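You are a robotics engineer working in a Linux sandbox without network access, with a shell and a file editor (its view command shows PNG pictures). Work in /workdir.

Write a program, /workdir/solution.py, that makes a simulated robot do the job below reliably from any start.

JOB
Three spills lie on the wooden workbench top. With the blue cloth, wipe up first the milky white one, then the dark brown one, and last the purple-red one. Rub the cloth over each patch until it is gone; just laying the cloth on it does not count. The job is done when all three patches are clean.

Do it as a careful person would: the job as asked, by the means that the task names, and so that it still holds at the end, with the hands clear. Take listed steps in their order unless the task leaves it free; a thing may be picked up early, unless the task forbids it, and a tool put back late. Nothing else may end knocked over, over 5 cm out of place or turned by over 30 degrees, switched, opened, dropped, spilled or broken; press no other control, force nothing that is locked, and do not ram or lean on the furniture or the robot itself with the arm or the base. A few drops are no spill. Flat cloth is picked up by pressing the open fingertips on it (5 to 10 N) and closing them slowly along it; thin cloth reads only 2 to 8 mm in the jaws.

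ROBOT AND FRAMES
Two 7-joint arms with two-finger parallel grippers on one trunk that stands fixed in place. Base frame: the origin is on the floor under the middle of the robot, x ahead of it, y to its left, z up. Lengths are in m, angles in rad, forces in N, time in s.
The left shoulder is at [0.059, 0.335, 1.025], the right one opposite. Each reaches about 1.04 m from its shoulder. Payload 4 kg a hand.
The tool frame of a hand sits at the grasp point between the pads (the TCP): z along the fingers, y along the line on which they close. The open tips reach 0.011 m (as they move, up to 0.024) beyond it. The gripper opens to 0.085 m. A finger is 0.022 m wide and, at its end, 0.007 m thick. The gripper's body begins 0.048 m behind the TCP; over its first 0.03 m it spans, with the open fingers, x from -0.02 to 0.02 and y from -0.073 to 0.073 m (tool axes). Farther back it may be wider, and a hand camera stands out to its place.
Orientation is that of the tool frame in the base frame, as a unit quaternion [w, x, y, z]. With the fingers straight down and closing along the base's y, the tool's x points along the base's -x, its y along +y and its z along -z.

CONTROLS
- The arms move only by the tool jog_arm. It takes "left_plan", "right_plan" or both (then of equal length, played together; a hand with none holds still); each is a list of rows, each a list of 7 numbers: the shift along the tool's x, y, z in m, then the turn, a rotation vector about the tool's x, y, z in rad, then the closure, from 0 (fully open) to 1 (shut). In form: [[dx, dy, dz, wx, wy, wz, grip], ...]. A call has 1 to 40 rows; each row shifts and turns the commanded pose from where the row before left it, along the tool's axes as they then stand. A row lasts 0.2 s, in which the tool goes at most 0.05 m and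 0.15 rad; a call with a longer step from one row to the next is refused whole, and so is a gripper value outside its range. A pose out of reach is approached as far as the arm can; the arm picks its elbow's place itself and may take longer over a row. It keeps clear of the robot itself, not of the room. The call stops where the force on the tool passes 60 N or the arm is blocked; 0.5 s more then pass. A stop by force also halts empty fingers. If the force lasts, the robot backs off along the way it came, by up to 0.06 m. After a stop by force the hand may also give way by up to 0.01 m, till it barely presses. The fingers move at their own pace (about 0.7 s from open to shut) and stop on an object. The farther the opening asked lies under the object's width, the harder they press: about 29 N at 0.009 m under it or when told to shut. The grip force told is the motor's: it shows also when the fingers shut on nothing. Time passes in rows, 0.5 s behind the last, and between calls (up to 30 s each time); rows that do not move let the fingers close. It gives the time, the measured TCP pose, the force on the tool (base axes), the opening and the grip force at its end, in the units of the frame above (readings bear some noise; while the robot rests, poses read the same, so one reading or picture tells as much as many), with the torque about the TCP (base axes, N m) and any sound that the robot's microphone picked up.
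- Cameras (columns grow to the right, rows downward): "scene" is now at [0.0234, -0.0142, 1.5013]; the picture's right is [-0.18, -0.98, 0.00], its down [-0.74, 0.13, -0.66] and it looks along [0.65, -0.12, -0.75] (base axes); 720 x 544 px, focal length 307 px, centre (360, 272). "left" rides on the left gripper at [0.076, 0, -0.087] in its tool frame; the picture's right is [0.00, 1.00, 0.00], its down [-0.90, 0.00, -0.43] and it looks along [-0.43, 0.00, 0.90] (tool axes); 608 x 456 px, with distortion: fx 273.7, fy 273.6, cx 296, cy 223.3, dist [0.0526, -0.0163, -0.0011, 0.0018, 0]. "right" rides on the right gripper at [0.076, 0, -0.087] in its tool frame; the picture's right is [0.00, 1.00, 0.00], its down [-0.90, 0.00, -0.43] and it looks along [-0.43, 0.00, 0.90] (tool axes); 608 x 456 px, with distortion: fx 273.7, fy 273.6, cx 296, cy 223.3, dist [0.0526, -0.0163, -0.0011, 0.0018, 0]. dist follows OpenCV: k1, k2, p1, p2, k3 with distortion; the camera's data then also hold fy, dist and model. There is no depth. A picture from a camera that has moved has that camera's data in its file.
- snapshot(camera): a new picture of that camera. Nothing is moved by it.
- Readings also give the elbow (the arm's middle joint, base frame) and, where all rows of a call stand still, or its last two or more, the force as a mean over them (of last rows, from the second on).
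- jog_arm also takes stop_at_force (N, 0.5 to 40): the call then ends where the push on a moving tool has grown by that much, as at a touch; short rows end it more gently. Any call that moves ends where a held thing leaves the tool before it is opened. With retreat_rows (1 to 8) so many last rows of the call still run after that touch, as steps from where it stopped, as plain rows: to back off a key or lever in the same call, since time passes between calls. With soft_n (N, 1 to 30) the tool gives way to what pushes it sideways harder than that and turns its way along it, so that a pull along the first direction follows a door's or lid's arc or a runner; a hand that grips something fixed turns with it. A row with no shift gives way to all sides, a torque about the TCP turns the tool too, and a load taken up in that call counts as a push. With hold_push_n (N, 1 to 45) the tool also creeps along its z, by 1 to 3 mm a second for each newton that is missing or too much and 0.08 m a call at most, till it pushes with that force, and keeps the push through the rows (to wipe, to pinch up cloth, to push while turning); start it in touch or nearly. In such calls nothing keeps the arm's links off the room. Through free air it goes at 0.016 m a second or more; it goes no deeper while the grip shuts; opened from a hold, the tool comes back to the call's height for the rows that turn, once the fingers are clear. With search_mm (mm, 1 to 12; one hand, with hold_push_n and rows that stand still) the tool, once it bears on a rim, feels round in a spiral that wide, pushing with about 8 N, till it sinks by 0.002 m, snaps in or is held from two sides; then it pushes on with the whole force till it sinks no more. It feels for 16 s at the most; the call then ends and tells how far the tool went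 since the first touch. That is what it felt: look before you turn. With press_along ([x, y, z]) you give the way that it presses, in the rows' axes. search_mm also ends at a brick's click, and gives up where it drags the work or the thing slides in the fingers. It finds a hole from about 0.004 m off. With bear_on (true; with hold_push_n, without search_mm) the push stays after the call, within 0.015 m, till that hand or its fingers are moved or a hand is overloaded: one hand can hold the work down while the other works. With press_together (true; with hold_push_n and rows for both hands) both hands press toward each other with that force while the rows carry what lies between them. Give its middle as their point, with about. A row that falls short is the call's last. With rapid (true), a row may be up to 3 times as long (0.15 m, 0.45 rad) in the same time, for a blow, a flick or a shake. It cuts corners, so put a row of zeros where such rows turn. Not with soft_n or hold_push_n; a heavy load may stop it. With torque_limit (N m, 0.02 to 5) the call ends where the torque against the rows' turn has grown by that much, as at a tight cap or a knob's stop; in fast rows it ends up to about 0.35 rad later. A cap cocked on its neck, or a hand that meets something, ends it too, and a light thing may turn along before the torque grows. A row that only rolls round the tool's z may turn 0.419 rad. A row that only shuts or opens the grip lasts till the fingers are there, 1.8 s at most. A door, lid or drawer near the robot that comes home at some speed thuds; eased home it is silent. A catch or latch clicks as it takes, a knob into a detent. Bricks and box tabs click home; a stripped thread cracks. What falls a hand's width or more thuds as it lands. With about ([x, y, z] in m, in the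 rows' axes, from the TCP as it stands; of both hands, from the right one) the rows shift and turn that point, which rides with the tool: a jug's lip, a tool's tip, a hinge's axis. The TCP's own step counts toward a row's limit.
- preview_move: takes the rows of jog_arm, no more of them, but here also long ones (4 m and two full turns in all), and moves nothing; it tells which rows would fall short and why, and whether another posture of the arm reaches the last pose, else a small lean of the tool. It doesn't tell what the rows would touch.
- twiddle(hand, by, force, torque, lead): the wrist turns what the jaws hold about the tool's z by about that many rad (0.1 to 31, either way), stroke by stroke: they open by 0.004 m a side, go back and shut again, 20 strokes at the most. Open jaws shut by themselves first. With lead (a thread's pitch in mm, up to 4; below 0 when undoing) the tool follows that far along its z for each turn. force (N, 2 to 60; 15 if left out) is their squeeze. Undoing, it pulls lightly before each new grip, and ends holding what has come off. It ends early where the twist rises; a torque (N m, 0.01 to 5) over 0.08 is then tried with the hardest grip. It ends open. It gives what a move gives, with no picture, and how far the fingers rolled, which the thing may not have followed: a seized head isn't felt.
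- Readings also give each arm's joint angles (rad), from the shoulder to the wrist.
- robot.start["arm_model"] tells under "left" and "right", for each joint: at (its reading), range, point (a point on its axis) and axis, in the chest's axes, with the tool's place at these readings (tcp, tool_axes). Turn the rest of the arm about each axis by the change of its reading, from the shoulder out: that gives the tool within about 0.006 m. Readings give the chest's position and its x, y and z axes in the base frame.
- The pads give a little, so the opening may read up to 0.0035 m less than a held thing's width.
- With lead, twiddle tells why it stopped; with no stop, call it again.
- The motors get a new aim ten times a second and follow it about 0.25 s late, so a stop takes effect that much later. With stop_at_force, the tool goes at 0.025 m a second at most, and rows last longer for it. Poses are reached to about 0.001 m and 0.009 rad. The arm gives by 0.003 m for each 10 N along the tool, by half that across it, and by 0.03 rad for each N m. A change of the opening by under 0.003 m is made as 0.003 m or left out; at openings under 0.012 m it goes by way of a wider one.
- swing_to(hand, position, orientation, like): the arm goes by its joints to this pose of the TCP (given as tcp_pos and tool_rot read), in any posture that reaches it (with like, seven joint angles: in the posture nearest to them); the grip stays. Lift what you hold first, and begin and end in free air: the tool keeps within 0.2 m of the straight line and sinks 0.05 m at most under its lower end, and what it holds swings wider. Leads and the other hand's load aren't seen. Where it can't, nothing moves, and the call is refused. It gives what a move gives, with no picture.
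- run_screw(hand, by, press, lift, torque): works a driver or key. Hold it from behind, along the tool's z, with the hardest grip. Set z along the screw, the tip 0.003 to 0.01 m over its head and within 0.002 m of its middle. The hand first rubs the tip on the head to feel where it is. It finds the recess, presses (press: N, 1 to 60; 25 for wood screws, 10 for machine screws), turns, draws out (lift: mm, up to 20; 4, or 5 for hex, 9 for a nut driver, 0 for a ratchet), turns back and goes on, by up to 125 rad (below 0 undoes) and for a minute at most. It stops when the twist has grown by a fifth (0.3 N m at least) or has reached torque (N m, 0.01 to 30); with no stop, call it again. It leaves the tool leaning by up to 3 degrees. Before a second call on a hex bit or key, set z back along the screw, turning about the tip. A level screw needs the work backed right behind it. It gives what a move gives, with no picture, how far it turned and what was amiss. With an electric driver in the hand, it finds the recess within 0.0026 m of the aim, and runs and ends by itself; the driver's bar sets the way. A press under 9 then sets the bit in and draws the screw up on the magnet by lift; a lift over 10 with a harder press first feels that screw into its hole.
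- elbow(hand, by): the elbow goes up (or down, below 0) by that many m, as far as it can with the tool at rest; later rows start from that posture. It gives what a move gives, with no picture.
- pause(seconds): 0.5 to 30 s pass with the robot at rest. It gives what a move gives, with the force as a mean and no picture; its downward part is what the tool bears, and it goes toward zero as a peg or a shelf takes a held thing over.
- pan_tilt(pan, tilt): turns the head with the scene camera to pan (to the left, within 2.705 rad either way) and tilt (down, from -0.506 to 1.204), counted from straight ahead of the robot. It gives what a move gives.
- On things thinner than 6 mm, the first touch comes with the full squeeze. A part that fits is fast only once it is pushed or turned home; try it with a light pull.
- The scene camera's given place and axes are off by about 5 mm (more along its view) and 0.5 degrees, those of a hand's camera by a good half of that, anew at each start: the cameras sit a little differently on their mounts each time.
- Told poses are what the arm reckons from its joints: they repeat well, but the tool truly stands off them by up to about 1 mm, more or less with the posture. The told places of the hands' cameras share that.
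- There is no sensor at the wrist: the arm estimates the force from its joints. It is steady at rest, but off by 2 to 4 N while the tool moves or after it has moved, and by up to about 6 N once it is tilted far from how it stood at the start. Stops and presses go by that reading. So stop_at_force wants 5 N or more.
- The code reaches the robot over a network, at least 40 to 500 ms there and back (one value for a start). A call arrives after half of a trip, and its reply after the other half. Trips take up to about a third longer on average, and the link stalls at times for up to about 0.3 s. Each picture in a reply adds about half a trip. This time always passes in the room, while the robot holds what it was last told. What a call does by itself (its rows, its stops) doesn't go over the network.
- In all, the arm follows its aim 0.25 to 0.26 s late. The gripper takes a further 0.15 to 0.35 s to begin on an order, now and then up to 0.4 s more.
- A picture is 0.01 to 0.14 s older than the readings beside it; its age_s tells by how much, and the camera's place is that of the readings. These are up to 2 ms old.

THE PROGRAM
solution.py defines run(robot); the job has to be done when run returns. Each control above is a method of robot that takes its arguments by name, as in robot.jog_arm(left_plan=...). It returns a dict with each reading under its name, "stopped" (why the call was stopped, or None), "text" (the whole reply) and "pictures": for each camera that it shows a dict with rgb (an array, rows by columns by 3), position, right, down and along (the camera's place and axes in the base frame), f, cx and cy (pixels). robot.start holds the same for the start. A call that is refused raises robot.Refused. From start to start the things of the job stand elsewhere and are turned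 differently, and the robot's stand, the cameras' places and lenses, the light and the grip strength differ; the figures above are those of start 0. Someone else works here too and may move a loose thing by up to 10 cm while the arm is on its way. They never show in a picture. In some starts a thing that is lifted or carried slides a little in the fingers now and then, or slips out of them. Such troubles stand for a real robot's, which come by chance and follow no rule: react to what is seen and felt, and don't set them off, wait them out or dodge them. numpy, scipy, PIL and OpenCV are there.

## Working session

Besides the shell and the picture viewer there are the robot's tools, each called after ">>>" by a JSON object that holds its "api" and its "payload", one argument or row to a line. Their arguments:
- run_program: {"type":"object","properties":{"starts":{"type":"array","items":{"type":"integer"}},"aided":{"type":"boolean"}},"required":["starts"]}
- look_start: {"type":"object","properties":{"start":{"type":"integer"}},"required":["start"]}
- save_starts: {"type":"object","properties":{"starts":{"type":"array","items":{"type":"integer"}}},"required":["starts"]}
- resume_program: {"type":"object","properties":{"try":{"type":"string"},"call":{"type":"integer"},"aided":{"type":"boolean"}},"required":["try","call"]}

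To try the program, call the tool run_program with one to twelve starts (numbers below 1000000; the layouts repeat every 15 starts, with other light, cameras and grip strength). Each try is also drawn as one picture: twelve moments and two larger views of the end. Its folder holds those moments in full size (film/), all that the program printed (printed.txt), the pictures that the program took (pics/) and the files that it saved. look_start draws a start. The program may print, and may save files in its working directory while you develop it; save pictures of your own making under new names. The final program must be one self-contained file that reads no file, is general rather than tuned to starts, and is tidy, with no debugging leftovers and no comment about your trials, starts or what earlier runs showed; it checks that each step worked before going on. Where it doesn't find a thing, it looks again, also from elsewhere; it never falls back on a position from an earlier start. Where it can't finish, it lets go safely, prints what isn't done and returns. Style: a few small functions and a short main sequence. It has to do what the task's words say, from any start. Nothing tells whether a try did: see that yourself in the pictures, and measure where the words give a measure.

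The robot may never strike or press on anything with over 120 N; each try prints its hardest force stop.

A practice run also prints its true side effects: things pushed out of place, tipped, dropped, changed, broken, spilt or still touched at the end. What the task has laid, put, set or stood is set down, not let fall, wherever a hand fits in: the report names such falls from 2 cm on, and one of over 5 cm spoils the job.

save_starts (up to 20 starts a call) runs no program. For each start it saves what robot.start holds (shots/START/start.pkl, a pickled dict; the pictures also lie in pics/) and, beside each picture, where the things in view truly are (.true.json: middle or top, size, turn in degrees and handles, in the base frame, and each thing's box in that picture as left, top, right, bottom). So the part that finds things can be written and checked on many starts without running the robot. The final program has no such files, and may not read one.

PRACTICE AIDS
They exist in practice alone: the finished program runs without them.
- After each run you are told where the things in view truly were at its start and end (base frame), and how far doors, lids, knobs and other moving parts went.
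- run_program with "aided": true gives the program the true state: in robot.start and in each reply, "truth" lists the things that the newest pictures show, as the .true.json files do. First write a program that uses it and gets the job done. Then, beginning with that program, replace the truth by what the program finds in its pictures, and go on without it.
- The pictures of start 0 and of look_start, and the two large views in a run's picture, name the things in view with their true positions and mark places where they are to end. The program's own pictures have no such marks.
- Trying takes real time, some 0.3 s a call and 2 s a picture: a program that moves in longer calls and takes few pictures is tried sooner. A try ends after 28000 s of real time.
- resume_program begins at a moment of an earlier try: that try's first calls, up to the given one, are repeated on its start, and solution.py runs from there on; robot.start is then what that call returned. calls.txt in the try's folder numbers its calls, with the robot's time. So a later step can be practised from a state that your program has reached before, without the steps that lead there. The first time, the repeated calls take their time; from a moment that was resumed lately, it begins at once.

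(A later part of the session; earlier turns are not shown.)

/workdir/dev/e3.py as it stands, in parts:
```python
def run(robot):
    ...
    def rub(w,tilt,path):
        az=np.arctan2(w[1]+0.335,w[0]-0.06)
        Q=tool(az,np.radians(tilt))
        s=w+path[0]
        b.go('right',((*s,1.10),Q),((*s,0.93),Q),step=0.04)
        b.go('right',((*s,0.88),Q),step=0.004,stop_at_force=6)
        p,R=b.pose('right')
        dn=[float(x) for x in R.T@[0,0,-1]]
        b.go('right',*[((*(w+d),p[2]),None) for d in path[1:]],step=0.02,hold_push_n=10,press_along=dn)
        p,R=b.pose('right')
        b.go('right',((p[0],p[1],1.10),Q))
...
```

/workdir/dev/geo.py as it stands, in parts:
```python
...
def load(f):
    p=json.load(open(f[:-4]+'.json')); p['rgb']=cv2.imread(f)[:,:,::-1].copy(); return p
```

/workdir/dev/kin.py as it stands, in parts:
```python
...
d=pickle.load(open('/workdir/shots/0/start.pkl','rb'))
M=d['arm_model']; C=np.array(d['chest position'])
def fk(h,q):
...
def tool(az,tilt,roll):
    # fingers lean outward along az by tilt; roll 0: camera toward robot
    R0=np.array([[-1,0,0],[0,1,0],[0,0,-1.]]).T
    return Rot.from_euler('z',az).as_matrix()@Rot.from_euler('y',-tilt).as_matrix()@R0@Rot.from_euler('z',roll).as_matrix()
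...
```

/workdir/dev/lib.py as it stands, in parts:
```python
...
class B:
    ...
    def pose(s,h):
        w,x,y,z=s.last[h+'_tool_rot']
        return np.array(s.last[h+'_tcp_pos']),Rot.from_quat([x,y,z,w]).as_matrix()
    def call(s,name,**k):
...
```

View /workdir/dev/o.png

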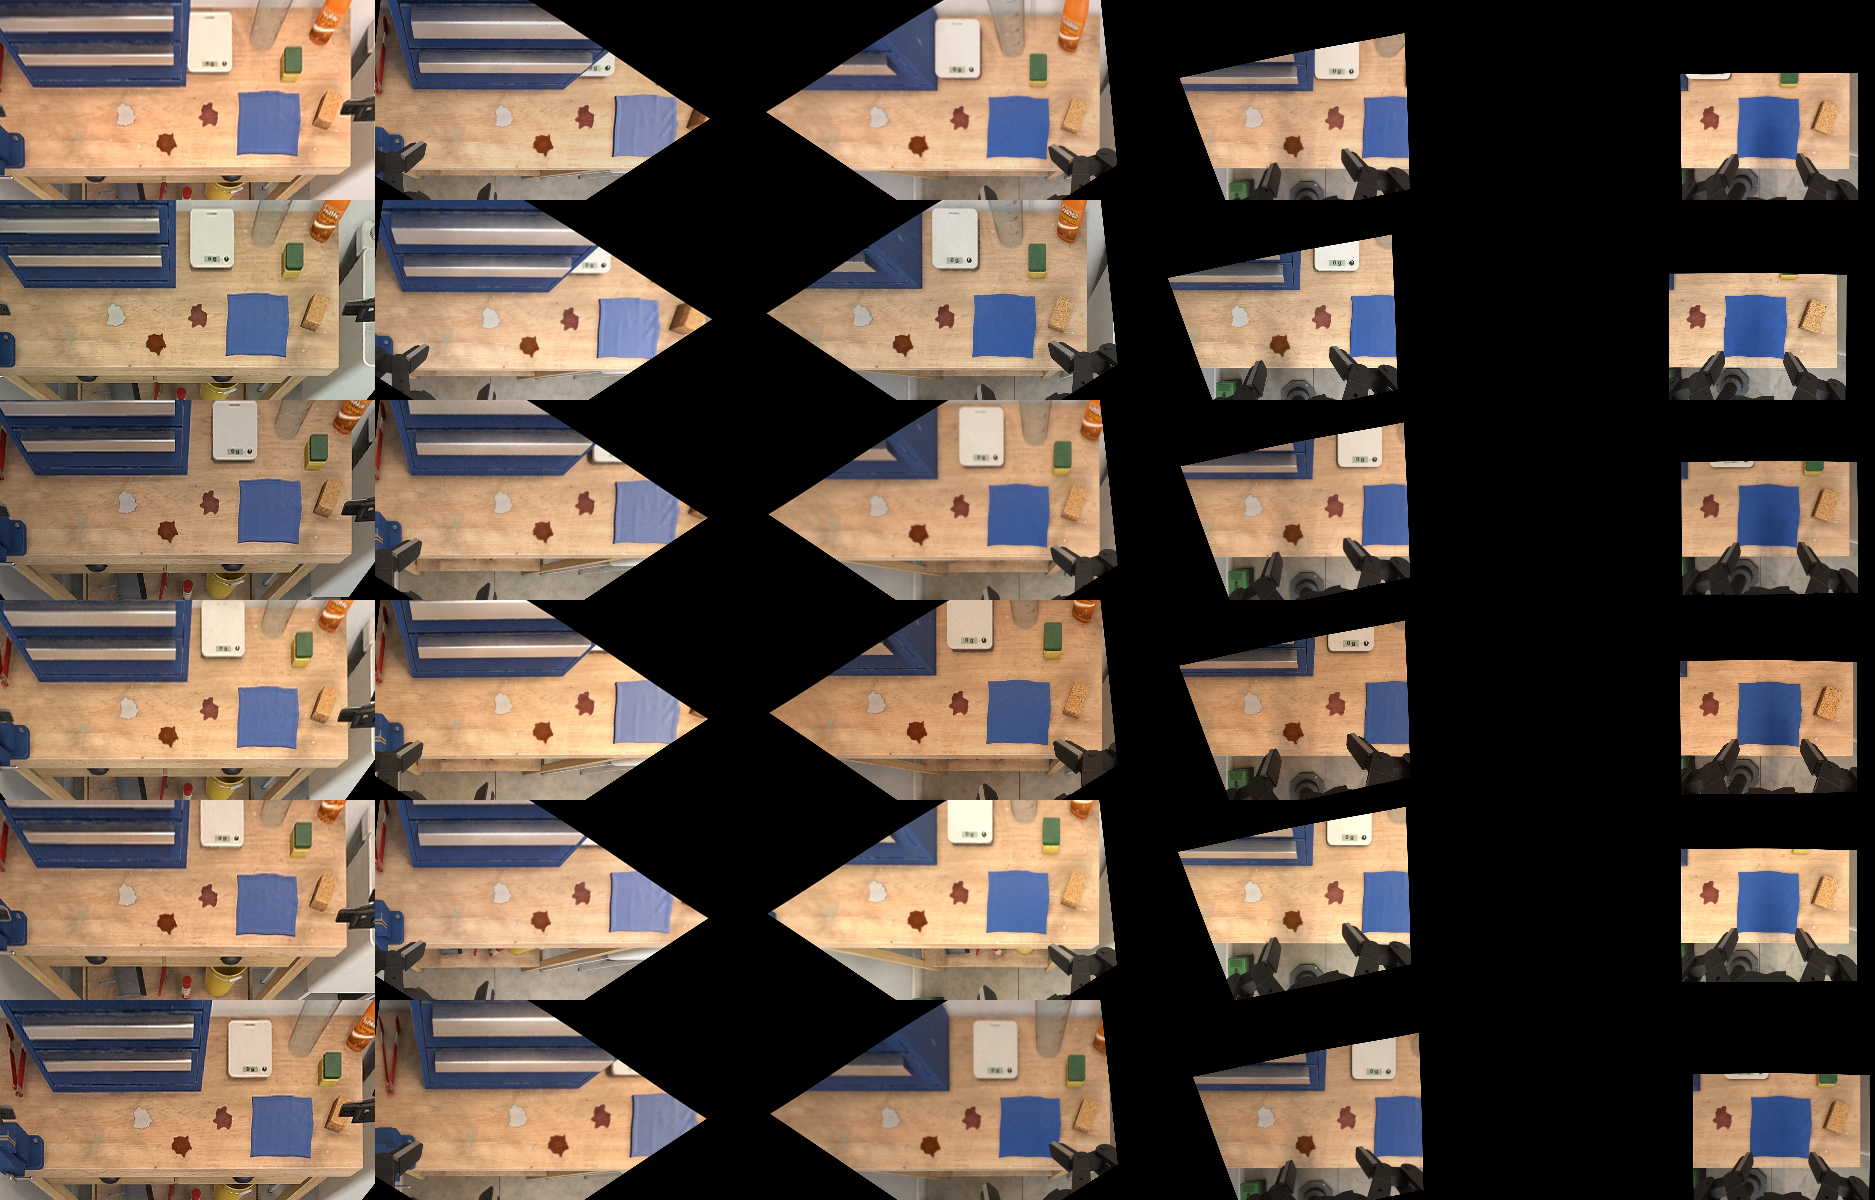

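```bash
cd /workdir; cat > dev/vis.py <<'E'
import cv2
import numpy as np

class Map:
    """A picture redrawn as seen from straight above, on the plane of the bench top."""

    def __init__(self, picture, height, middle, half, cell=0.002):
        xs = np.arange(middle[0] + half[0], middle[0] - half[0], -cell)
        ys = np.arange(middle[1] + half[1], middle[1] - half[1], -cell)
        self.cell = cell
        self.xy = np.stack(np.meshgrid(xs, ys, indexing="ij"), -1)
        u, v = project(picture, np.dstack([self.xy, np.full(self.xy.shape[:2], height)]))
        rows, columns = picture["rgb"].shape[:2]
        self.seen = (u > 1) & (u < columns - 2) & (v > 1) & (v < rows - 2)
        self.rgb = cv2.remap(picture["rgb"], u, v, cv2.INTER_LINEAR)
        self.log = np.log(self.blur(self.rgb, 0.0015) + 8)

    def blur(self, image, sigma):
        return cv2.GaussianBlur(image.astype(np.float32), (0, 0), sigma / self.cell)

    def mean_over(self, image, mask, sigma):
        """Local mean of a colour image, taken from the masked cells alone."""
        return self.blur(image * mask[..., None], sigma) / (self.blur(mask, sigma)[..., None] + 1e-9)

    def grow(self, mask, by):
        size = 2 * round(abs(by) / self.cell) + 1
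        disc = cv2.getStructuringElement(cv2.MORPH_ELLIPSE, (size, size))
        return (cv2.dilate if by > 0 else cv2.erode)(mask.astype(np.uint8), disc) > 0

    def blobs(self, mask, least, most):
        count, labels, stats, _ = cv2.connectedComponentsWithStats(mask.astype(np.uint8))
        return [labels == i for i in range(1, count) if least <= stats[i, cv2.CC_STAT_AREA] * self.cell ** 2 <= most]

def project(picture, points):
    offset = points - picture["position"]
    depth = np.maximum(offset @ picture["along"], 1e-3)
    x, y = (np.clip(offset @ picture[axis] / depth, -2, 2) for axis in ("right", "down"))
    k1, k2, p1, p2, k3 = picture.get("dist", np.zeros(5))
    r2 = x * x + y * y
    gain = 1 + r2 * (k1 + r2 * (k2 + r2 * k3))
    gain = np.where(r2 < 3, gain, 10)
    u = (x * gain + 2 * p1 * x * y + p2 * (r2 + 2 * x * x)) * picture["f"] + picture["cx"]
    v = (y * gain + 2 * p2 * x * y + p1 * (r2 + 2 * y * y)) * picture.get("fy", picture["f"]) + picture["cy"]
    return u.astype(np.float32), v.astype(np.float32)

WORK_MIDDLE, WORK_HALF = (0.72, 0.0), (0.32, 0.70)
TO_TONES = np.array([[1, 1, 1], [3, 0, -3], [-1.5, 3, -1.5]], np.float32).T / 3

def agreement(pictures, height):
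    details = []
    for picture in pictures:
        top = Map(picture, height, WORK_MIDDLE, WORK_HALF, 0.005)
        detail = top.mean_over(top.log, top.seen, 0.005) - top.mean_over(top.log, top.seen, 0.03)
        details.append(np.tanh(detail / 0.2) * top.seen[..., None])
    return sum((a * b).sum() for i, a in enumerate(details) for b in details[:i])

def bench_height(pictures):
    rough = max(np.arange(0.65, 1.05, 0.015), key=lambda z: agreement(pictures, z))
    return max(rough + np.arange(-0.012, 0.013, 0.002), key=lambda z: agreement(pictures, z))

def wood_of(top):
    tones = top.log @ TO_TONES
    warm = top.seen & (tones[..., 1] > 0.25) & (tones[..., 1] < 0.9) & (top.rgb[..., 0] > 100)
    if warm.sum() < 100:
        return warm, np.zeros_like(top.log)
    wood = top.seen & (np.abs(tones - np.median(tones[warm], axis=0)) < (0.45, 0.17, 0.06)).all(-1)
    relative = top.log - top.mean_over(top.log, wood, 0.04)
    wood = top.seen & (np.abs(relative @ TO_TONES) < (0.3, 0.13, 0.06)).all(-1) & (top.blur(wood,0.04)>0.02)
    return wood, relative

def candidates(top):
    wood, relative = wood_of(top)
    odd = top.grow(top.grow(top.seen & ~wood, -0.006), 0.006)
    out=[]
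    for blob in top.blobs(odd, 0.0008, 0.016):
        ring = top.grow(blob, 0.02) & ~top.grow(blob, 0.008)
        core=top.grow(blob,-0.006)
        if not core.any(): continue
        out.append((top.xy[blob].mean(0), blob.sum()*top.cell**2, wood[ring].mean(), np.median(relative[core],0), (relative[core]@TO_TONES).std(0),np.linalg.norm(top.xy[blob]-top.xy[blob].mean(0),axis=1).max()))
    return out
E
cat > dev/t1.py <<'E'
import sys; sys.path.insert(0,'dev')
from geo import load
from vis import *
import glob,json,time,pickle
np.set_printoptions(precision=3,suppress=True,linewidth=200)
def ld(f):
    p=load(f)
    for k in('position','right','down','along'): p[k]=np.array(p[k])
    return p
G={k:[] for k in 'wbpo'}
for s in [2, 6, 7, 13, 21, 23, 24, 25, 26, 27, 29, 33]:
    c=np.array(json.load(open(f'shots/{s%15}/pics/000_scene.true.json'))['things'][0]['centre'][:2])
    fs=[f for f in sorted(glob.glob(f'runs/007_start{s}/pics/*.png')) if '000_' not in f]
    P=[ld(f) for f in fs]
    t=time.time(); h=bench_height(P[:3]); print(s,'h %.3f'%h,'%.3f'%bench_height(P[1:3]),'%.1fs'%(time.time()-t))
    for i,p in enumerate(P):
        for m,a,ring,D,sd,rad in candidates(Map(p,h,WORK_MIDDLE,WORK_HALF)):
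            if ring<0.6: continue
            k='o'
            for n,o in dict(w=(0.035,0.565),b=(-0.075,0.405),p=(0.03,0.237)).items():
                if np.linalg.norm(m-c-o)<0.03: k=n
            G[k].append(np.r_[s,i,m-c,a*1e4,ring,D@TO_TONES,sd,rad])
for k,v in G.items():
    v=np.array(v); print(k,len(v))
    if k=='o': print(v[:30]); continue
    print(v.min(0));print(np.median(v,0));print(v.max(0))
    for i in range(4): print('   view',i,(v[:,1]==i).sum(),v[v[:,1]==i][:,2:4].mean(0),v[v[:,1]==i][:,2:4].std(0))
E
python3 dev/t1.py
```

```text
2 h 0.882 0.881 0.9s
6 h 0.884 0.886 0.6s
7 h 0.886 0.879 0.7s
13 h 0.884 0.881 0.6s
21 h 0.883 0.882 0.6s
23 h 0.879 0.877 0.7s
24 h 0.884 0.881 0.6s
25 h 0.877 0.877 0.6s
26 h 0.882 0.881 0.6s
27 h 0.884 0.881 0.7s
29 h 0.886 0.881 0.6s
33 h 0.888 0.888 0.6s
w 48
[ 2.     0.     0.022  0.554 46.08   1.     0.126 -0.392 -0.019  0.018  0.005  0.002  0.047]
[23.5    1.5    0.038  0.563 49.54   1.     0.152 -0.357 -0.014  0.023  0.009  0.003  0.049]
[33.     3.     0.052  0.574 53.24   1.     0.184 -0.308 -0.006  0.027  0.017  0.005  0.051]
   view 0 12 [0.039 0.565] [0.009 0.006]
   view 1 12 [0.038 0.564] [0.004 0.003]
   view 2 12 [0.038 0.561] [0.005 0.006]
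   view 3 12 [0.038 0.561] [0.002 0.002]
b 48
[ 2.     0.    -0.086  0.395 44.08   1.    -1.24   0.59  -0.122  0.05   0.04   0.014  0.043]
[23.5    1.5   -0.071  0.402 47.     1.    -1.101  0.912  0.004  0.066  0.089  0.028  0.047]
[33.     3.    -0.059  0.412 49.68   1.    -0.91   1.149  0.086  0.118  0.2    0.062  0.048]
   view 0 12 [-0.071  0.405] [0.008 0.005]
   view 1 12 [-0.071  0.405] [0.003 0.004]
   view 2 12 [-0.072  0.401] [0.003 0.004]
   view 3 12 [-0.071  0.402] [0.002 0.001]
p 60
[ 2.     0.     0.02   0.225 43.04   1.    -0.787  0.229 -0.237  0.047  0.022  0.01   0.047]
[23.5    2.     0.036  0.234 46.64   1.    -0.733  0.313 -0.206  0.064  0.031  0.014  0.05 ]
[33.     4.     0.053  0.25  49.96   1.    -0.631  0.401 -0.18   0.087  0.071  0.02   0.052]
   view 0 12 [0.037 0.237] [0.01  0.004]
   view 1 12 [0.036 0.238] [0.004 0.007]
   view 2 12 [0.035 0.234] [0.004 0.003]
   view 3 12 [0.035 0.235] [0.002 0.002]
o 184
[[  2.      0.      0.338  -0.205  15.24    1.     -0.605   0.719   0.021   0.197   0.274   0.054   0.041]
 [  2.      0.      0.249  -0.089 117.24    1.     -0.546  -0.327   0.217   0.179   0.312   0.028   0.081]
 [  2.      0.      0.068  -0.233 110.84    0.925  -0.076   0.256   0.041   0.225   0.074   0.01    0.082]
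 [  2.      0.      0.074  -0.309  22.52    0.753  -1.437  -0.207  -0.026   0.354   0.138   0.024   0.048]
 [  2.      0.      0.063   1.062  11.32    1.     -1.     -0.3    -0.024   0.286   0.051   0.006   0.034]
 [  2.      0.     -0.253   0.793  63.76    0.828  -0.586  -0.294  -0.03    0.154   0.059   0.009   0.077]
 [  2.      2.      0.326  -0.202  36.92    1.     -0.725   0.962   0.086   0.157   0.168   0.034   0.049]
 [  2.      2.      0.226  -0.079  94.8     1.     -0.617  -0.373   0.277   0.164   0.268   0.031   0.072]
 [  2.      2.      0.044  -0.222  88.24    1.     -0.064   0.208   0.047   0.091   0.031   0.007   0.072]
 [  2.      2.     -0.265   0.116  25.2     0.878  -0.813  -0.091  -0.039   0.174   0.019   0.009   0.042]
 [  2.      4.      0.188  -0.081  44.04    0.661  -0.721  -0.41    0.34    0.236   0.302   0.059   0.046]
 [  2.      4.      0.04   -0.226  95.6     0.995  -0.072   0.221   0.045   0.246   0.079   0.012   0.071]
 [  6.      0.      0.267   0.19  111.52    1.      0.405  -0.33   -0.002   0.166   0.016   0.017   0.093]
 [  6.      0.      0.247  -0.121  88.76    1.     -0.524  -0.342   0.21    0.245   0.35    0.048   0.068]
 [  6.      0.      0.041  -0.214 103.24    1.     -0.086   0.243   0.046   0.194   0.062   0.012   0.078]
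 [  6.      0.     -0.225   0.69   19.72    0.981  -1.029  -0.338  -0.043   0.161   0.075   0.018   0.041]
 [  6.      0.     -0.224   0.155  21.24    0.715  -1.043  -0.328  -0.038   0.26    0.101   0.015   0.042]
 [  6.      0.     -0.288   0.375  94.24    0.964  -0.505   0.111  -0.083   0.273   0.412   0.213   0.087]
 [  6.      0.     -0.285   0.789  78.48    0.84   -0.537  -0.284  -0.027   0.137   0.04    0.015   0.085]
 [  6.      0.     -0.293   0.569 133.6     0.996  -0.415  -0.386  -0.042   0.282   0.091   0.016   0.108]
 [  6.      1.     -0.147   0.141  10.96    0.86    0.151  -0.151   0.062   0.006   0.01    0.003   0.033]
 [  6.      1.     -0.316   0.621  39.32    0.823  -0.955  -0.044  -0.023   0.486   0.056   0.004   0.05 ]
 [  6.      1.     -0.328   0.906  16.32    0.769  -0.717  -0.129  -0.02    0.058   0.009   0.004   0.043]
 [  6.      2.      0.267   0.187 116.48    0.995   0.355  -0.337  -0.006   0.236   0.065   0.02    0.098]
 [  6.      2.      0.25   -0.128  70.      1.     -0.572  -0.398   0.252   0.233   0.347   0.042   0.06 ]
 [  6.      2.      0.243  -0.323   8.96    0.957   0.012  -0.347  -0.011   0.117   0.019   0.003   0.057]
 [  6.      2.      0.046  -0.22   90.68    1.     -0.06    0.229   0.048   0.102   0.032   0.007   0.072]
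 [  6.      2.     -0.187   0.409  16.76    0.979  -0.341  -0.282  -0.025   0.068   0.088   0.009   0.051]
 [  6.      2.     -0.316   0.122  39.08    0.995  -0.756  -0.088  -0.026   0.44    0.039   0.008   0.05 ]
 [  6.      3.      0.266   0.182 119.96    1.      0.311  -0.342  -0.003   0.212   0.035   0.022   0.098]]
```

```bash
cd /workdir; cat > dev/t2.py <<'E'
import sys; sys.path.insert(0,'dev')
from geo import load
from vis import *
import glob,json
np.set_printoptions(precision=2,suppress=True,linewidth=200)
def ld(f):
    p=load(f)
    for k in('position','right','down','along'): p[k]=np.array(p[k])
    return p
if __name__=='__main__':
  C={};O={}
  for s in [2, 6, 7, 13, 21, 23, 24, 25, 26, 27, 29, 33]:
    c=np.array(json.load(open(f'shots/{s%15}/pics/000_scene.true.json'))['things'][0]['centre'][:2])
    fs=[f for f in sorted(glob.glob(f'runs/007_start{s}/pics/*.png')) if '000_' not in f]
    for i,f in enumerate(fs):
        top=Map(ld(f),0.881,WORK_MIDDLE,WORK_HALF,0.004); wood,_=wood_of(top)
        rel=top.log-np.median(top.log[wood],0); T=top.log@TO_TONES
        cl=(np.abs(top.xy-c).max(-1)<0.10)&top.seen
        bl=top.seen&(T[...,1]<-0.2)&(np.abs(top.xy-c).max(-1)>0.15)&(top.rgb[...,2]>50)
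        C.setdefault(i,[]).append(np.r_[np.percentile(rel[cl][:,2],[5,50]),np.percentile(T[cl][:,1],[50,95])])
        if bl.sum()>50: O.setdefault(i,[]).append(np.r_[np.percentile(rel[bl][:,2],[50,90,98]),np.percentile(T[bl][:,1],[50])])
  for i in C:
    print('cloth',i,np.min(C[i],0),np.max(C[i],0))
    if i in O: print('  other',i,np.min(O[i],0),np.max(O[i],0))
  for f,c in [('runs/005_start0/pics/029_left.png',(0.81,0.26)),('runs/005_start0/pics/032_right.png',(0.86,0.17)),('runs/004_start0/pics/016_right.png',(0.8,-0.37))]:
    top=Map(ld(f),0.881,c,(0.2,0.2),0.004); wood,_=wood_of(top)
    rel=top.log-np.median(top.log[wood],0); T=top.log@TO_TONES
    bl=top.seen&(T[...,1]<-0.2)&(top.xy[...,0]<0.92)&(top.rgb[...,2]>50)
    print(f,np.percentile(rel[bl][:,2],[5,25,50,75]))
  r='runs/006_start0/pics/'
  W=(0.83,0.19);B=(0.721,0.03);P=(0.827,-0.137)
  for f,c in [('041_right',W),('052_right',W),('054_right',B),('062_right',B),('070_right',B),('080_right',P),('088_right',P)]:
    top=Map(ld(r+f+'.png'),0.881,c,(0.13,0.13)); wood,_=wood_of(top)
    d=np.linalg.norm(top.xy-c,axis=-1)
    rel=top.blur((top.log-top.mean_over(top.log,wood&(d>0.06),0.035))@TO_TONES,0.005)
    z=rel[d<0.055]
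    print(f,'R-B',np.percentile(z[:,1]*100,[1,5,25,50,75,95,99]),'G',np.percentile(z[:,2]*100,[1,5,25,50,75,95,99]))
E
python3 dev/t2.py
```

```text
cloth 0 [ 0.18  0.21 -0.62 -0.55] [ 0.27  0.29 -0.43 -0.38]
  other 0 [-0.37 -0.21 -0.12 -0.63] [-0.29 -0.15 -0.06 -0.47]
cloth 1 [-0.03  0.26 -0.37 -0.32] [ 0.31  0.36 -0.19 -0.15]
  other 1 [-0.42 -0.26 -0.15 -0.6 ] [-0.26 -0.11 -0.06 -0.46]
cloth 2 [ 0.12  0.14 -0.86 -0.75] [ 0.2   0.22 -0.59 -0.49]
  other 2 [-0.32 -0.16 -0.12 -0.52] [-0.22 -0.08 -0.05 -0.38]
cloth 3 [ 0.09  0.11 -0.78 -0.69] [ 0.23  0.26 -0.57 -0.49]
  other 3 [-0.37 -0.21 -0.17 -0.54] [-0.25 -0.1  -0.07 -0.39]
cloth 4 [-0.1   0.04 -1.01 -0.95] [ 0.07  0.11 -0.81 -0.75]
  other 4 [-0.5  -0.45 -0.28 -0.46] [-0.31 -0.22 -0.04 -0.28]
runs/005_start0/pics/029_left.png [-0.58 -0.35 -0.14 -0.01]
runs/005_start0/pics/032_right.png [-0.6  -0.11  0.1   0.18]
runs/004_start0/pics/016_right.png [-0.61 -0.36 -0.19 -0.02]
041_right R-B [-8.8  -5.27 -3.28 -2.18 -1.19  1.53  2.23] G [-0.62 -0.52 -0.38 -0.27 -0.05  0.36  0.48]
052_right R-B [-4.89 -1.84  0.53  1.61  2.53  3.55  4.1 ] G [-0.38 -0.25 -0.13 -0.03  0.28  0.49  0.53]
054_right R-B [ -1.41  -0.82   1.86  21.74  78.87 100.4  104.37] G [-0.18 -0.09  0.17  2.09  7.71  9.72 10.71]
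062_right R-B [-0.88  0.49  4.84  8.96 10.49 12.64 23.4 ] G [-0.06  0.12  0.79  1.51  1.88  2.17  2.69]
070_right R-B [-1.8  -0.6   1.57  3.12  5.22  6.42  7.94] G [-0.39 -0.24  0.09  0.43  0.58  0.81  0.98]
080_right R-B [-0.78  0.32  1.49  3.29  8.42 15.39 16.96] G [-10.24  -8.99  -5.04  -1.68  -0.71  -0.27  -0.13]
088_right R-B [-1.95 -1.53 -0.6   0.14  1.55  3.77  4.5 ] G [-0.98 -0.9  -0.67 -0.5  -0.28 -0.05  0.07]
```

```bash
cd /workdir; cat > dev/main.py <<'E'
"""Wipe three spills off the workbench with the blue cloth, in the order asked.

The right hand pinches the cloth up, rubs each patch until its camera sees bare
wood there, and lays the cloth back. The left hand only lends its camera.
"""
from dataclasses import dataclass

import cv2
import numpy as np
from scipy.spatial.transform import Rotation

# Colours are log RGB turned into three tones: lightness, red over blue, green over both.
TO_TONES = np.array([[1, 1, 1], [3, 0, -3], [-1.5, 3, -1.5]], np.float32).T / 3
# In the order of wiping: each spill's tones relative to the wood, and how far they may vary.
SPILLS = {
    "milky white": ((0.15, -0.35, -0.01), (0.15, 0.17, 0.05)),
    "dark brown": ((-1.10, 0.90, 0.00), (0.40, 0.50, 0.17)),
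    "purple-red": ((-0.72, 0.31, -0.21), (0.25, 0.25, 0.09)),
}
WOOD_SPREAD = np.array([0.02, 0.004])  # of the two colour tones in bare wood
MAP_X, MAP_Y = (0.40, 1.10), (-0.75, 0.65)  # the part of the bench within reach

# Poses to look from: TCP, heading and lean of the fingers.
LEFT_LOOK = ((0.44, 0.45, 1.16), -0.55, 0.9)
RIGHT_LOOKS = [((0.58, -0.36, 1.13), 0.7, 0.9), ((0.58, -0.05, 1.15), 0.3, 0.6), ((0.60, -0.30, 1.15), -0.1, 0.55)]

ARM_REACH = 0.695  # shoulder to wrist, with some bend left in the elbow
HAND_LENGTH = 0.31  # wrist to TCP
MAX_LEAN_ON_TOP = 1.0  # beyond this the gripper's body comes too near the top
CLOTH_SPREAD = 0.125  # how far the bunched cloth reaches from the fingertips
LANE = 0.025
PINCH_FORCE, RUB_FORCE = 7, 12
ROUNDS, PICK_UPS = 4, 8


class GaveUp(Exception):
    """The job can't go on."""


class ClothLost(Exception):
    """The cloth has left the fingers."""


# ---------------------------------------------------------------- seeing

def project(picture, points):
    """Pixel columns and rows of base-frame points."""
    offset = points - picture["position"]
    depth = np.maximum(offset @ picture["along"], 1e-3)
    x, y = (np.clip(offset @ picture[axis] / depth, -2, 2) for axis in ("right", "down"))
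    k1, k2, p1, p2, k3 = picture.get("dist", np.zeros(5))
    r2 = x * x + y * y
    gain = np.where(r2 < 3, 1 + r2 * (k1 + r2 * (k2 + r2 * k3)), 10)
    u = (x * gain + 2 * p1 * x * y + p2 * (r2 + 2 * x * x)) * picture["f"] + picture["cx"]
    v = (y * gain + 2 * p2 * x * y + p1 * (r2 + 2 * y * y)) * picture.get("fy", picture["f"]) + picture["cy"]
    return u.astype(np.float32), v.astype(np.float32)


class Grid:
    """Square cells on the bench top; images and masks over them are measured in metres."""

    def __init__(self, height, cell):
        self.height, self.cell = height, cell
        self.xy = np.stack(np.meshgrid(np.arange(*MAP_X, cell), np.arange(*MAP_Y, cell), indexing="ij"), -1)

    def draw(self, picture):
        """The picture as seen from straight above, in tones, and the cells that it covers."""
        u, v = project(picture, np.dstack([self.xy, np.full(self.xy.shape[:2], self.height)]))
        rows, columns = picture["rgb"].shape[:2]
        rgb = cv2.remap(picture["rgb"], u, v, cv2.INTER_LINEAR)
        return np.log(self.blur(rgb, 0.0015) + 8) @ TO_TONES, (u > 1) & (u < columns - 2) & (v > 1) & (v < rows - 2)

    def blur(self, image, sigma):
        return cv2.GaussianBlur(image.astype(np.float32), (0, 0), sigma / self.cell)

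    def local_mean(self, image, mask, sigma):
        return self.blur(image * mask[..., None], sigma) / (self.blur(mask, sigma)[..., None] + 1e-9)

    def grow(self, mask, by):
        """The mask widened by that much, or narrowed where it is below zero."""
        outside = ~mask if by > 0 else mask
        beyond = cv2.distanceTransform(outside.astype(np.uint8), cv2.DIST_L2, 5) * self.cell > abs(by)
        return ~beyond if by > 0 else beyond

    def area(self, mask):
        return mask.sum() * self.cell ** 2

    def middle(self, mask):
        return self.xy[mask].mean(0)

    def blobs(self, mask, least, most):
        """The mask's connected parts with an area in that range, specks and lines left out."""
        solid = self.grow(self.grow(mask, -0.005), 0.005)
        count, labels, stats, _ = cv2.connectedComponentsWithStats(solid.astype(np.uint8))
        return [labels == i for i in range(1, count) if least < stats[i, cv2.CC_STAT_AREA] * self.cell ** 2 < most]

    def nearest(self, mask, point):
        cells = self.xy[mask]
        return cells[np.linalg.norm(cells - point, axis=1).argmin()]


class View:
    """What one picture shows on the bench top: bare wood, blue, and tones relative to the wood."""

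    def __init__(self, grid, picture):
        self.tones, self.seen = grid.draw(picture)
        light, warmth = self.tones[..., 0], self.tones[..., 1]
        self.blue = self.seen & (warmth < -0.15) & (light > 3.7)
        warm = self.seen & (warmth > 0.25) & (warmth < 0.9) & (light > 4.4)
        usual = np.median(self.tones[warm], axis=0) if warm.any() else np.inf
        woody = self.seen & (np.abs(self.tones - usual) < (0.5, 0.17, 0.06)).all(-1)
        self.relative = self.tones - grid.local_mean(self.tones, woody, 0.04)
        self.wood = self.seen & (np.abs(self.relative) < (0.3, 0.13, 0.06)).all(-1) & (grid.blur(woody, 0.04) > 0.02)


@dataclass
class Bench:
    grid: Grid
    spills: dict  # name: mask, in the order of wiping
    cloth: np.ndarray  # mask of the cloth as first seen
    free: np.ndarray  # mask of the top where nothing stands


def bench_height(pictures):
    """The height of the level plane on which the pictures agree best."""
    def agreement(height):
        grid, details = Grid(height, 0.005), []
        for tones, seen in map(grid.draw, pictures):
            detail = grid.local_mean(tones, seen, 0.005) - grid.local_mean(tones, seen, 0.03)
            details.append(np.tanh(detail / 0.2) * seen[..., None])
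        return sum((a * b).sum() for i, a in enumerate(details) for b in details[:i])

    rough = max(np.arange(0.65, 1.0, 0.015), key=agreement)
    return max(rough + np.arange(-0.012, 0.013, 0.002), key=agreement)


def wood_round(grid, view, blob):
    """The share of bare wood in a ring round the blob."""
    return view.wood[grid.grow(blob, 0.02) & ~grid.grow(blob, 0.008)].mean()


def sightings(grid, view):
    """Pairs of name and mask: even patches of a spill's colour, and bright blue sheets, lying on wood."""
    for blob in grid.blobs(view.seen & ~view.wood, 0.001, 0.016):
        core = view.relative[grid.grow(blob, -0.004)]
        if len(core) and core[:, 0].std() < 0.2 and wood_round(grid, view, blob) > 0.6:
            for name, (tones, spread) in SPILLS.items():
                if (np.abs(np.median(core, axis=0) - tones) < spread).all():
                    yield name, blob
    for blob in grid.blobs(view.blue, 0.015, 0.1):
        if np.median(view.relative[blob][:, 0]) > -0.75 and wood_round(grid, view, blob) > 0.4:
            yield "cloth", blob


def read_bench(pictures):
    """The bench as the pictures show it, or None. Only what lies flat is at one place in two views."""
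    grid = Grid(bench_height(pictures), 0.002)
    views = [View(grid, picture) for picture in pictures]
    votes = {name: np.zeros(grid.xy.shape[:2]) for name in [*SPILLS, "cloth"]}
    for view in views:
        for name, blob in sightings(grid, view):
            votes[name] += blob
    found = {}
    for name, count in votes.items():
        agreed = grid.blobs(count >= 2, 0.0008, 0.1)
        if not agreed:
            return None
        found[name] = max(agreed, key=lambda blob: count[blob].mean())
    flat = np.any([*found.values(), *(view.wood for view in views)], axis=0)
    cloth = found.pop("cloth")
    return Bench(grid, found, cloth, grid.grow(grid.grow(flat, 0.015), -0.035))


def cloth_in(bench, picture):
    """Mask of the cloth lying on the free top, or None."""
    blobs = bench.grid.blobs(View(bench.grid, picture).blue & bench.free, 0.004, 0.1)
    return max(blobs, key=np.sum, default=None)


def remnant_in(bench, name, picture):
    """Mask of what is left of the spill (empty when it's gone), or None if its place is hidden."""
    grid, view, patch = bench.grid, View(bench.grid, picture), bench.spills[name]
    place = grid.grow(patch, 0.03) & bench.free
    dark_grey = (view.relative[..., 0] < -0.7) & (view.tones[..., 1] < 0.25)
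    hidden = grid.grow(~view.seen | view.blue | dark_grey, 0.012)
    if hidden[grid.grow(patch, 0.01)].mean() > 0.02:
        return None
    wood = grid.local_mean(view.tones, view.wood & bench.free & ~hidden & ~grid.grow(patch, 0.015), 0.035)
    tint = np.array(SPILLS[name][0][1:]) / WOOD_SPREAD
    stain = grid.blur(view.tones - wood, 0.003)[..., 1:] / WOOD_SPREAD @ (tint / np.linalg.norm(tint))
    return np.any([np.zeros_like(patch), *grid.blobs((stain > 3.5) & place & ~hidden, 0.0002, 1)], axis=0)


# ---------------------------------------------------------------- moving

def facing(heading, lean, roll=0.0):
    """Fingers down, then leant forward along the heading; without roll the camera is on top."""
    return Rotation.from_euler("ZYXZ"[:3], [heading, -lean, np.pi]) * Rotation.from_euler("z", roll)


def rows_along(poses, grip, step=0.045):
    """jog_arm rows that lead from the first pose through the others."""
    rows = []
    for (start, turn), (end, end_turn) in zip(poses, poses[1:]):
        shift, twist = np.subtract(end, start), (turn.inv() * end_turn).as_rotvec()
        count = int(max(np.linalg.norm(shift) / step, np.linalg.norm(twist) / 0.14)) + 1
        for _ in range(count):
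            rows.append(np.r_[turn.inv().apply(shift / count), twist / count, grip].tolist())
            turn = turn * Rotation.from_rotvec(twist / count)
    return rows


class Hand:
    """The right hand, with the robot's latest readings."""

    def __init__(self, robot):
        self.robot, self.readings = robot, robot.start
        self.shoulder = np.add(robot.start["chest position"], robot.start["arm_model"]["right"]["point"][1])
        self.holding = False
        self.carry_height = None  # of the TCP, for the hanging cloth to clear the top

    def pose(self, side="right"):
        w, x, y, z = self.readings[side + "_tool_rot"]
        return np.array(self.readings[side + "_tcp_pos"]), Rotation.from_quat([x, y, z, w])

    def has_cloth(self):
        return self.readings["right_gripper_width"] > 0.0015

    def picture(self, camera="right"):
        return self.robot.snapshot(camera=camera)["pictures"][camera]

    def aimed(self, xy, z, lean):
        """A pose there that heads away from the shoulder and leans that much, or more if the reach needs it."""
        dx, dy = np.subtract(xy, self.shoulder[:2])
        while lean < 1.5 and ARM_REACH < np.hypot(np.hypot(dx, dy) - HAND_LENGTH * np.sin(lean),
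                                                  z + HAND_LENGTH * np.cos(lean) - self.shoulder[2]):
            lean += 0.02
        return np.r_[xy, z], facing(np.arctan2(dy, dx), lean)

    def play(self, rows, **options):
        """Run the rows; tells why they were stopped, if they were."""
        for first in range(0, len(rows), 40):
            self.readings = self.robot.jog_arm(right_plan=rows[first:first + 40], **options)
            if self.holding and not self.has_cloth():
                self.holding = False
                raise ClothLost
            if self.readings["stopped"]:
                break
        return self.readings["stopped"]

    def follow(self, poses, step=0.045, **options):
        return self.play(rows_along([self.pose(), *poses], float(self.holding), step), **options)

    def move(self, *poses):
        """Go through free air, and see that the hand got there."""
        for way in (poses, poses[-1:]):
            stopped = self.follow(way)
            if stopped:
                break
            if np.linalg.norm(self.pose()[0] - poses[-1][0]) < 0.02:
                return
        raise GaveUp(f"the hand didn't get to {np.round(poses[-1][0], 2)}: {stopped or 'out of reach'}")

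    def rise(self, z):
        place, turn = self.pose()
        if place[2] < z - 0.01:
            self.move((place + (0, 0, 0.02), turn), self.aimed(place[:2], z, np.arccos(-turn.as_matrix()[2, 2])))

    def touch_down(self, top):
        place, turn = self.pose()
        if not self.follow([(np.r_[place[:2], top - 0.005], turn)], 0.004, stop_at_force=6):
            raise GaveUp("the bench top wasn't felt where it was seen")

    def pressing(self, force):
        """jog_arm options to bear straight down with that force."""
        return {"hold_push_n": force, "press_along": self.pose()[1].inv().apply([0, 0, -1]).tolist()}

    def set_grip(self, grips, **options):
        self.play([[0, 0, 0, 0, 0, 0, float(grip)] for grip in grips], **options)


# ---------------------------------------------------------------- the job

def clear_the_view(hand):
    """Take both hands aside, rolled over so that their cameras are on top, and face the bench."""
    plans = {}
    for side, (place, heading, lean), roll in (("left", LEFT_LOOK, np.pi / 2), ("right", RIGHT_LOOKS[0], -np.pi / 2)):
        start = hand.pose(side)
        half_way = ((start[0] + place) / 2, facing(heading / 3, lean / 3, roll))
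        plans[side + "_plan"] = rows_along([start, half_way, (place, facing(heading, lean))], 0)
    count = max(map(len, plans.values()))
    hand.robot.jog_arm(**{name: rows + [[0] * 7] * (count - len(rows)) for name, rows in plans.items()})
    hand.readings = hand.robot.pan_tilt(pan=0.0, tilt=0.72)


def look_around(hand):
    """Yield pictures of all cameras, with the right hand at another place each time."""
    for place, heading, lean in RIGHT_LOOKS:
        if np.linalg.norm(hand.pose()[0] - place) > 0.02:
            hand.move((place, facing(heading, lean)))
        yield [hand.picture(camera) for camera in ("scene", "right", "left")]


def survey(hand):
    clear_the_view(hand)
    for pictures in look_around(hand):
        bench = read_bench(pictures)
        if bench:
            return bench
    raise GaveUp("the cloth and the three spills weren't all found")


def search_cloth(hand, bench):
    hand.rise(bench.grid.height + 0.24)
    for pictures in look_around(hand):
        for picture in pictures:
            cloth = cloth_in(bench, picture)
            if cloth is not None:
                return cloth
    raise GaveUp("the cloth isn't on the bench top")


def thick_of(grid, cloth):
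    """The spot with the most cloth round it."""
    return grid.xy[cloth][grid.blur(cloth, 0.05)[cloth].argmax()]


def pick_up(hand, bench, cloth):
    """Pinch the cloth up by its middle; cloth is where it was last seen. Gives the pinch pose, or None."""
    grid, top = bench.grid, bench.grid.height
    for _ in range(3):
        spot = thick_of(grid, cloth)
        hand.move(hand.aimed(spot - (0.08, 0), top + 0.22, 0.45))
        cloth = cloth_in(bench, hand.picture())
        if cloth is None:
            return None
        if np.linalg.norm(thick_of(grid, cloth) - spot) < 0.04:
            break
    spread_out = grid.area(cloth) > 0.8 * grid.area(bench.cloth)
    place, turn = hand.aimed(thick_of(grid, cloth), top + 0.05, 0.26 if spread_out else 0.7)
    hand.move((place + (0, 0, 0.04), turn), (place, turn))
    hand.touch_down(top)
    if spread_out and any(grid.area(View(grid, hand.picture(camera)).wood & grid.grow(cloth, -0.025)) > 0.001
                          for camera in ("right", "scene")):
        return None  # it was moved meanwhile
    hand.set_grip([0] * 3 + list(np.linspace(0, 1, 14)[1:]) + [1] * 2, **hand.pressing(PINCH_FORCE))
    hand.holding = hand.has_cloth()
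    if not hand.holding:
        return None
    hand.carry_height = top + (0.23 if spread_out else 0.30)
    return place, turn


def strokes(bench, patch, waiting):
    """Fingertip points that cross the patch lane by lane, both ways, clear of things and of the waiting spills."""
    grid = bench.grid
    allowed = grid.grow(bench.free, -0.03)
    for spill in waiting:
        allowed &= ~grid.grow(spill, CLOTH_SPREAD)
    middle = grid.middle(patch)
    half = np.maximum(np.ptp(grid.xy[patch], axis=0) / 2, 0.035)
    away = np.sign(middle - grid.middle(waiting[0])) if waiting else np.ones(2)
    points = []
    for along in (1, 0):
        across = 1 - along
        width = half[across] - LANE / 2
        for lane in np.linspace(width, -width, int(np.ceil(2 * width / LANE)) + 1):
            ends = np.zeros((2, 2))
            ends[:, along], ends[:, across] = (half[along], -half[along]), lane
            points += list(ends if len(points) % 4 == 0 else ends[::-1])
        away = away * (1, 1)
    return [grid.nearest(allowed, middle + away * point) for point in points], away


def rub(hand, bench, patch, waiting):
    """Lay the cloth down so that it trails away from the waiting spills, rub the patch and lift it again."""
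    top = bench.grid.height
    points, away = strokes(bench, patch, waiting)
    farthest = max(points, key=lambda point: np.linalg.norm(point - hand.shoulder[:2]))
    turn = hand.aimed(farthest, top + 0.035, 0.8)[1]
    if -turn.as_matrix()[2, 2] < np.cos(MAX_LEAN_ON_TOP + 0.05):
        raise GaveUp("a spill is out of reach")
    tips = turn.apply([0, 0, 0.018])[:2]
    beside = bench.grid.middle(patch) + (-0.02, 0.11 * away[1])
    hand.move(hand.aimed(beside, hand.carry_height, 0.8), hand.aimed(beside, hand.carry_height - 0.07, 0.8),
              (np.r_[points[0] - tips, top + 0.06], turn))
    hand.touch_down(top)
    place, turn = hand.pose()
    hand.follow([(np.r_[point - tips, place[2]], turn) for point in points[1:]], 0.025, **hand.pressing(RUB_FORCE))
    hand.rise(hand.carry_height)


def inspect(hand, bench, name):
    """Hold the cloth aside, over the bench, and look at what is left of the spill."""
    grid = bench.grid
    x = np.mean([grid.middle(patch)[0] for patch in bench.spills.values()])
    for aside in (-0.22, -0.30, 0.20):
        hand.move(hand.aimed((x, grid.middle(bench.spills[name])[1] + aside), hand.carry_height, 0.6))
        remnant = remnant_in(bench, name, hand.picture())
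        if remnant is not None:
            return remnant
    return bench.spills[name]


def lay_down(hand, bench, home):
    """Set the cloth down where it was taken from and draw the open hand back."""
    place, turn = home
    hand.rise(hand.carry_height)
    hand.move(hand.aimed(place[:2], hand.carry_height, 0.45), (place + (0, 0, 0.015), turn))
    hand.touch_down(bench.grid.height)
    hand.holding = False
    hand.set_grip([0.7, 0.35, 0, 0])
    hand.rise(bench.grid.height + 0.24)


class Job:
    def __init__(self, robot):
        self.hand, self.bench, self.home = Hand(robot), None, None
        self.left_to_do, self.pick_ups = list(SPILLS), 0

    def take_cloth(self):
        hand = self.hand
        while not hand.holding:
            self.pick_ups += 1
            if self.pick_ups > PICK_UPS:
                raise GaveUp("the cloth doesn't stay in the fingers")
            cloth = self.bench.cloth if self.pick_ups == 1 else search_cloth(hand, self.bench)
            pose = pick_up(hand, self.bench, cloth)
            self.home = self.home or pose
        hand.rise(hand.carry_height)

    def wipe(self, name):
        bench, rounds = self.bench, 0
        waiting = [bench.spills[other] for other in list(SPILLS)[list(SPILLS).index(name) + 1:]]
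        patch = bench.spills[name]
        while patch.any() and rounds < ROUNDS:
            try:
                self.take_cloth()
                rub(self.hand, bench, patch, waiting)
                rounds += 1
                patch = inspect(self.hand, bench, name)
            except ClothLost:
                print("The cloth slipped out; picking it up again.")
        if not patch.any():
            self.left_to_do.remove(name)


def run(robot):
    job = Job(robot)
    try:
        job.bench = survey(job.hand)
        for name in SPILLS:
            job.wipe(name)
        lay_down(job.hand, job.bench, job.home)
    except GaveUp as reason:
        print("Gave up:", reason)
    print("left:", job.left_to_do)
E
cat > dev/t3.py <<'E'
import sys; sys.path.insert(0,'dev')
from t2 import ld
from main import *
import glob,json,time
from kin import tool
np.set_printoptions(precision=3,suppress=True,linewidth=200)
print(np.abs(facing(0.3,0.5,0.4).as_matrix()-tool(0.3,0.5,np.pi+0.4)).max())
for s in [2, 6, 7, 13, 21, 23, 24, 25, 26, 27, 29, 33]:
    c=np.array(json.load(open(f'shots/{s%15}/pics/000_scene.true.json'))['things'][0]['centre'][:2])
    fs=[f for f in sorted(glob.glob(f'runs/007_start{s}/pics/*.png')) if '000_' not in f]
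    P=[ld(f) for f in fs]
    t=time.time(); b=read_bench(P[:3]); t=time.time()-t
    g=b.grid
    lt=[round(float(np.median(View(g,p).relative[b.cloth&View(g,p).seen][:,0])),2) for p in P[:3]]
    print(s,'%.3f %.1fs'%(g.height,t),g.middle(b.cloth)-c,[(g.middle(m)-c,round(g.area(m)*1e4)) for m in b.spills.values()],thick_of(g,cloth_in(b,P[4]))-c,lt)
im=np.zeros(b.free.shape+(3,),'u1'); im[b.free]=120; im[b.cloth]=(255,0,0)
ms=list(b.spills.values())
for i,m in enumerate(ms):
    im[m]=(0,0,255)
im=cv2.resize(im,None,fx=2,fy=2,interpolation=cv2.INTER_NEAREST)
for i,m in enumerate(ms):
    pts,_=strokes(b,m,ms[i+1:])
    q=np.array([[(p[1]-MAP_Y[0])*1000,(p[0]-MAP_X[0])*1000] for p in pts]).astype('i4')
    cv2.polylines(im,[q],False,(0,255,0)); cv2.circle(im,tuple(map(int,q[0])),4,(255,255,255))
cv2.imwrite('dev/o.png',im[::-1,::-1])
E
sed -i 's/"ZYXZ"\[:3\]/"ZYX"/' dev/main.py; python3 dev/t3.py
```

```text
5.551115123125783e-16
2 0.884 1.0s [0.004 0.002] [(array([0.04 , 0.563]), 48), (array([-0.07 ,  0.405]), 48), (array([0.038, 0.237]), 46)] [0. 0.] [-0.4, -0.19, -0.5]
6 0.881 0.8s [-0.001  0.004] [(array([0.037, 0.56 ]), 49), (array([-0.072,  0.4  ]), 46), (array([0.034, 0.234]), 46)] [0.002 0.   ] [-0.41, -0.18, -0.51]
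7 0.884 0.8s [0.004 0.006] [(array([0.04 , 0.566]), 45), (array([-0.07 ,  0.408]), 48), (array([0.038, 0.24 ]), 47)] [0.004 0.002] [-0.42, -0.2, -0.51]
13 0.884 0.8s [ 0.005 -0.001] [(array([0.044, 0.566]), 51), (array([-0.068,  0.404]), 48), (array([0.041, 0.235]), 48)] [-0.002  0.   ] [-0.4, -0.2, -0.49]
21 0.883 0.9s [0.001 0.001] [(array([0.041, 0.565]), 48), (array([-0.068,  0.405]), 49), (array([0.04 , 0.236]), 49)] [ 0.006 -0.004] [-0.38, -0.19, -0.49]
23 0.881 0.8s [0.003 0.001] [(array([0.042, 0.564]), 49), (array([-0.069,  0.404]), 47), (array([0.041, 0.236]), 45)] [-0.004  0.   ] [-0.38, -0.2, -0.5]
24 0.882 0.9s [ 0.003 -0.003] [(array([0.04, 0.56]), 50), (array([-0.071,  0.4  ]), 47), (array([0.037, 0.232]), 47)] [ 0.002 -0.002] [-0.36, -0.17, -0.45]
25 0.877 0.9s [-0.     0.005] [(array([0.039, 0.568]), 49), (array([-0.07 ,  0.407]), 47), (array([0.037, 0.24 ]), 47)] [0.002 0.   ] [-0.38, -0.19, -0.46]
26 0.882 0.9s [0.007 0.001] [(array([0.041, 0.564]), 50), (array([-0.069,  0.403]), 49), (array([0.038, 0.236]), 47)] [ 0.004 -0.002] [-0.4, -0.19, -0.5]
27 0.884 0.8s [0.005 0.   ] [(array([0.038, 0.561]), 50), (array([-0.071,  0.401]), 47), (array([0.037, 0.235]), 47)] [ 0.002 -0.002] [-0.41, -0.21, -0.51]
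29 0.882 0.8s [0.003 0.007] [(array([0.041, 0.574]), 50), (array([-0.07,  0.41]), 49), (array([0.037, 0.243]), 47)] [0.006 0.002] [-0.39, -0.19, -0.43]
33 0.888 0.9s [-0.     0.006] [(array([0.031, 0.556]), 49), (array([-0.076,  0.398]), 44), (array([0.03 , 0.232]), 44)] [0.008 0.008] [-0.41, -0.19, -0.53]
```

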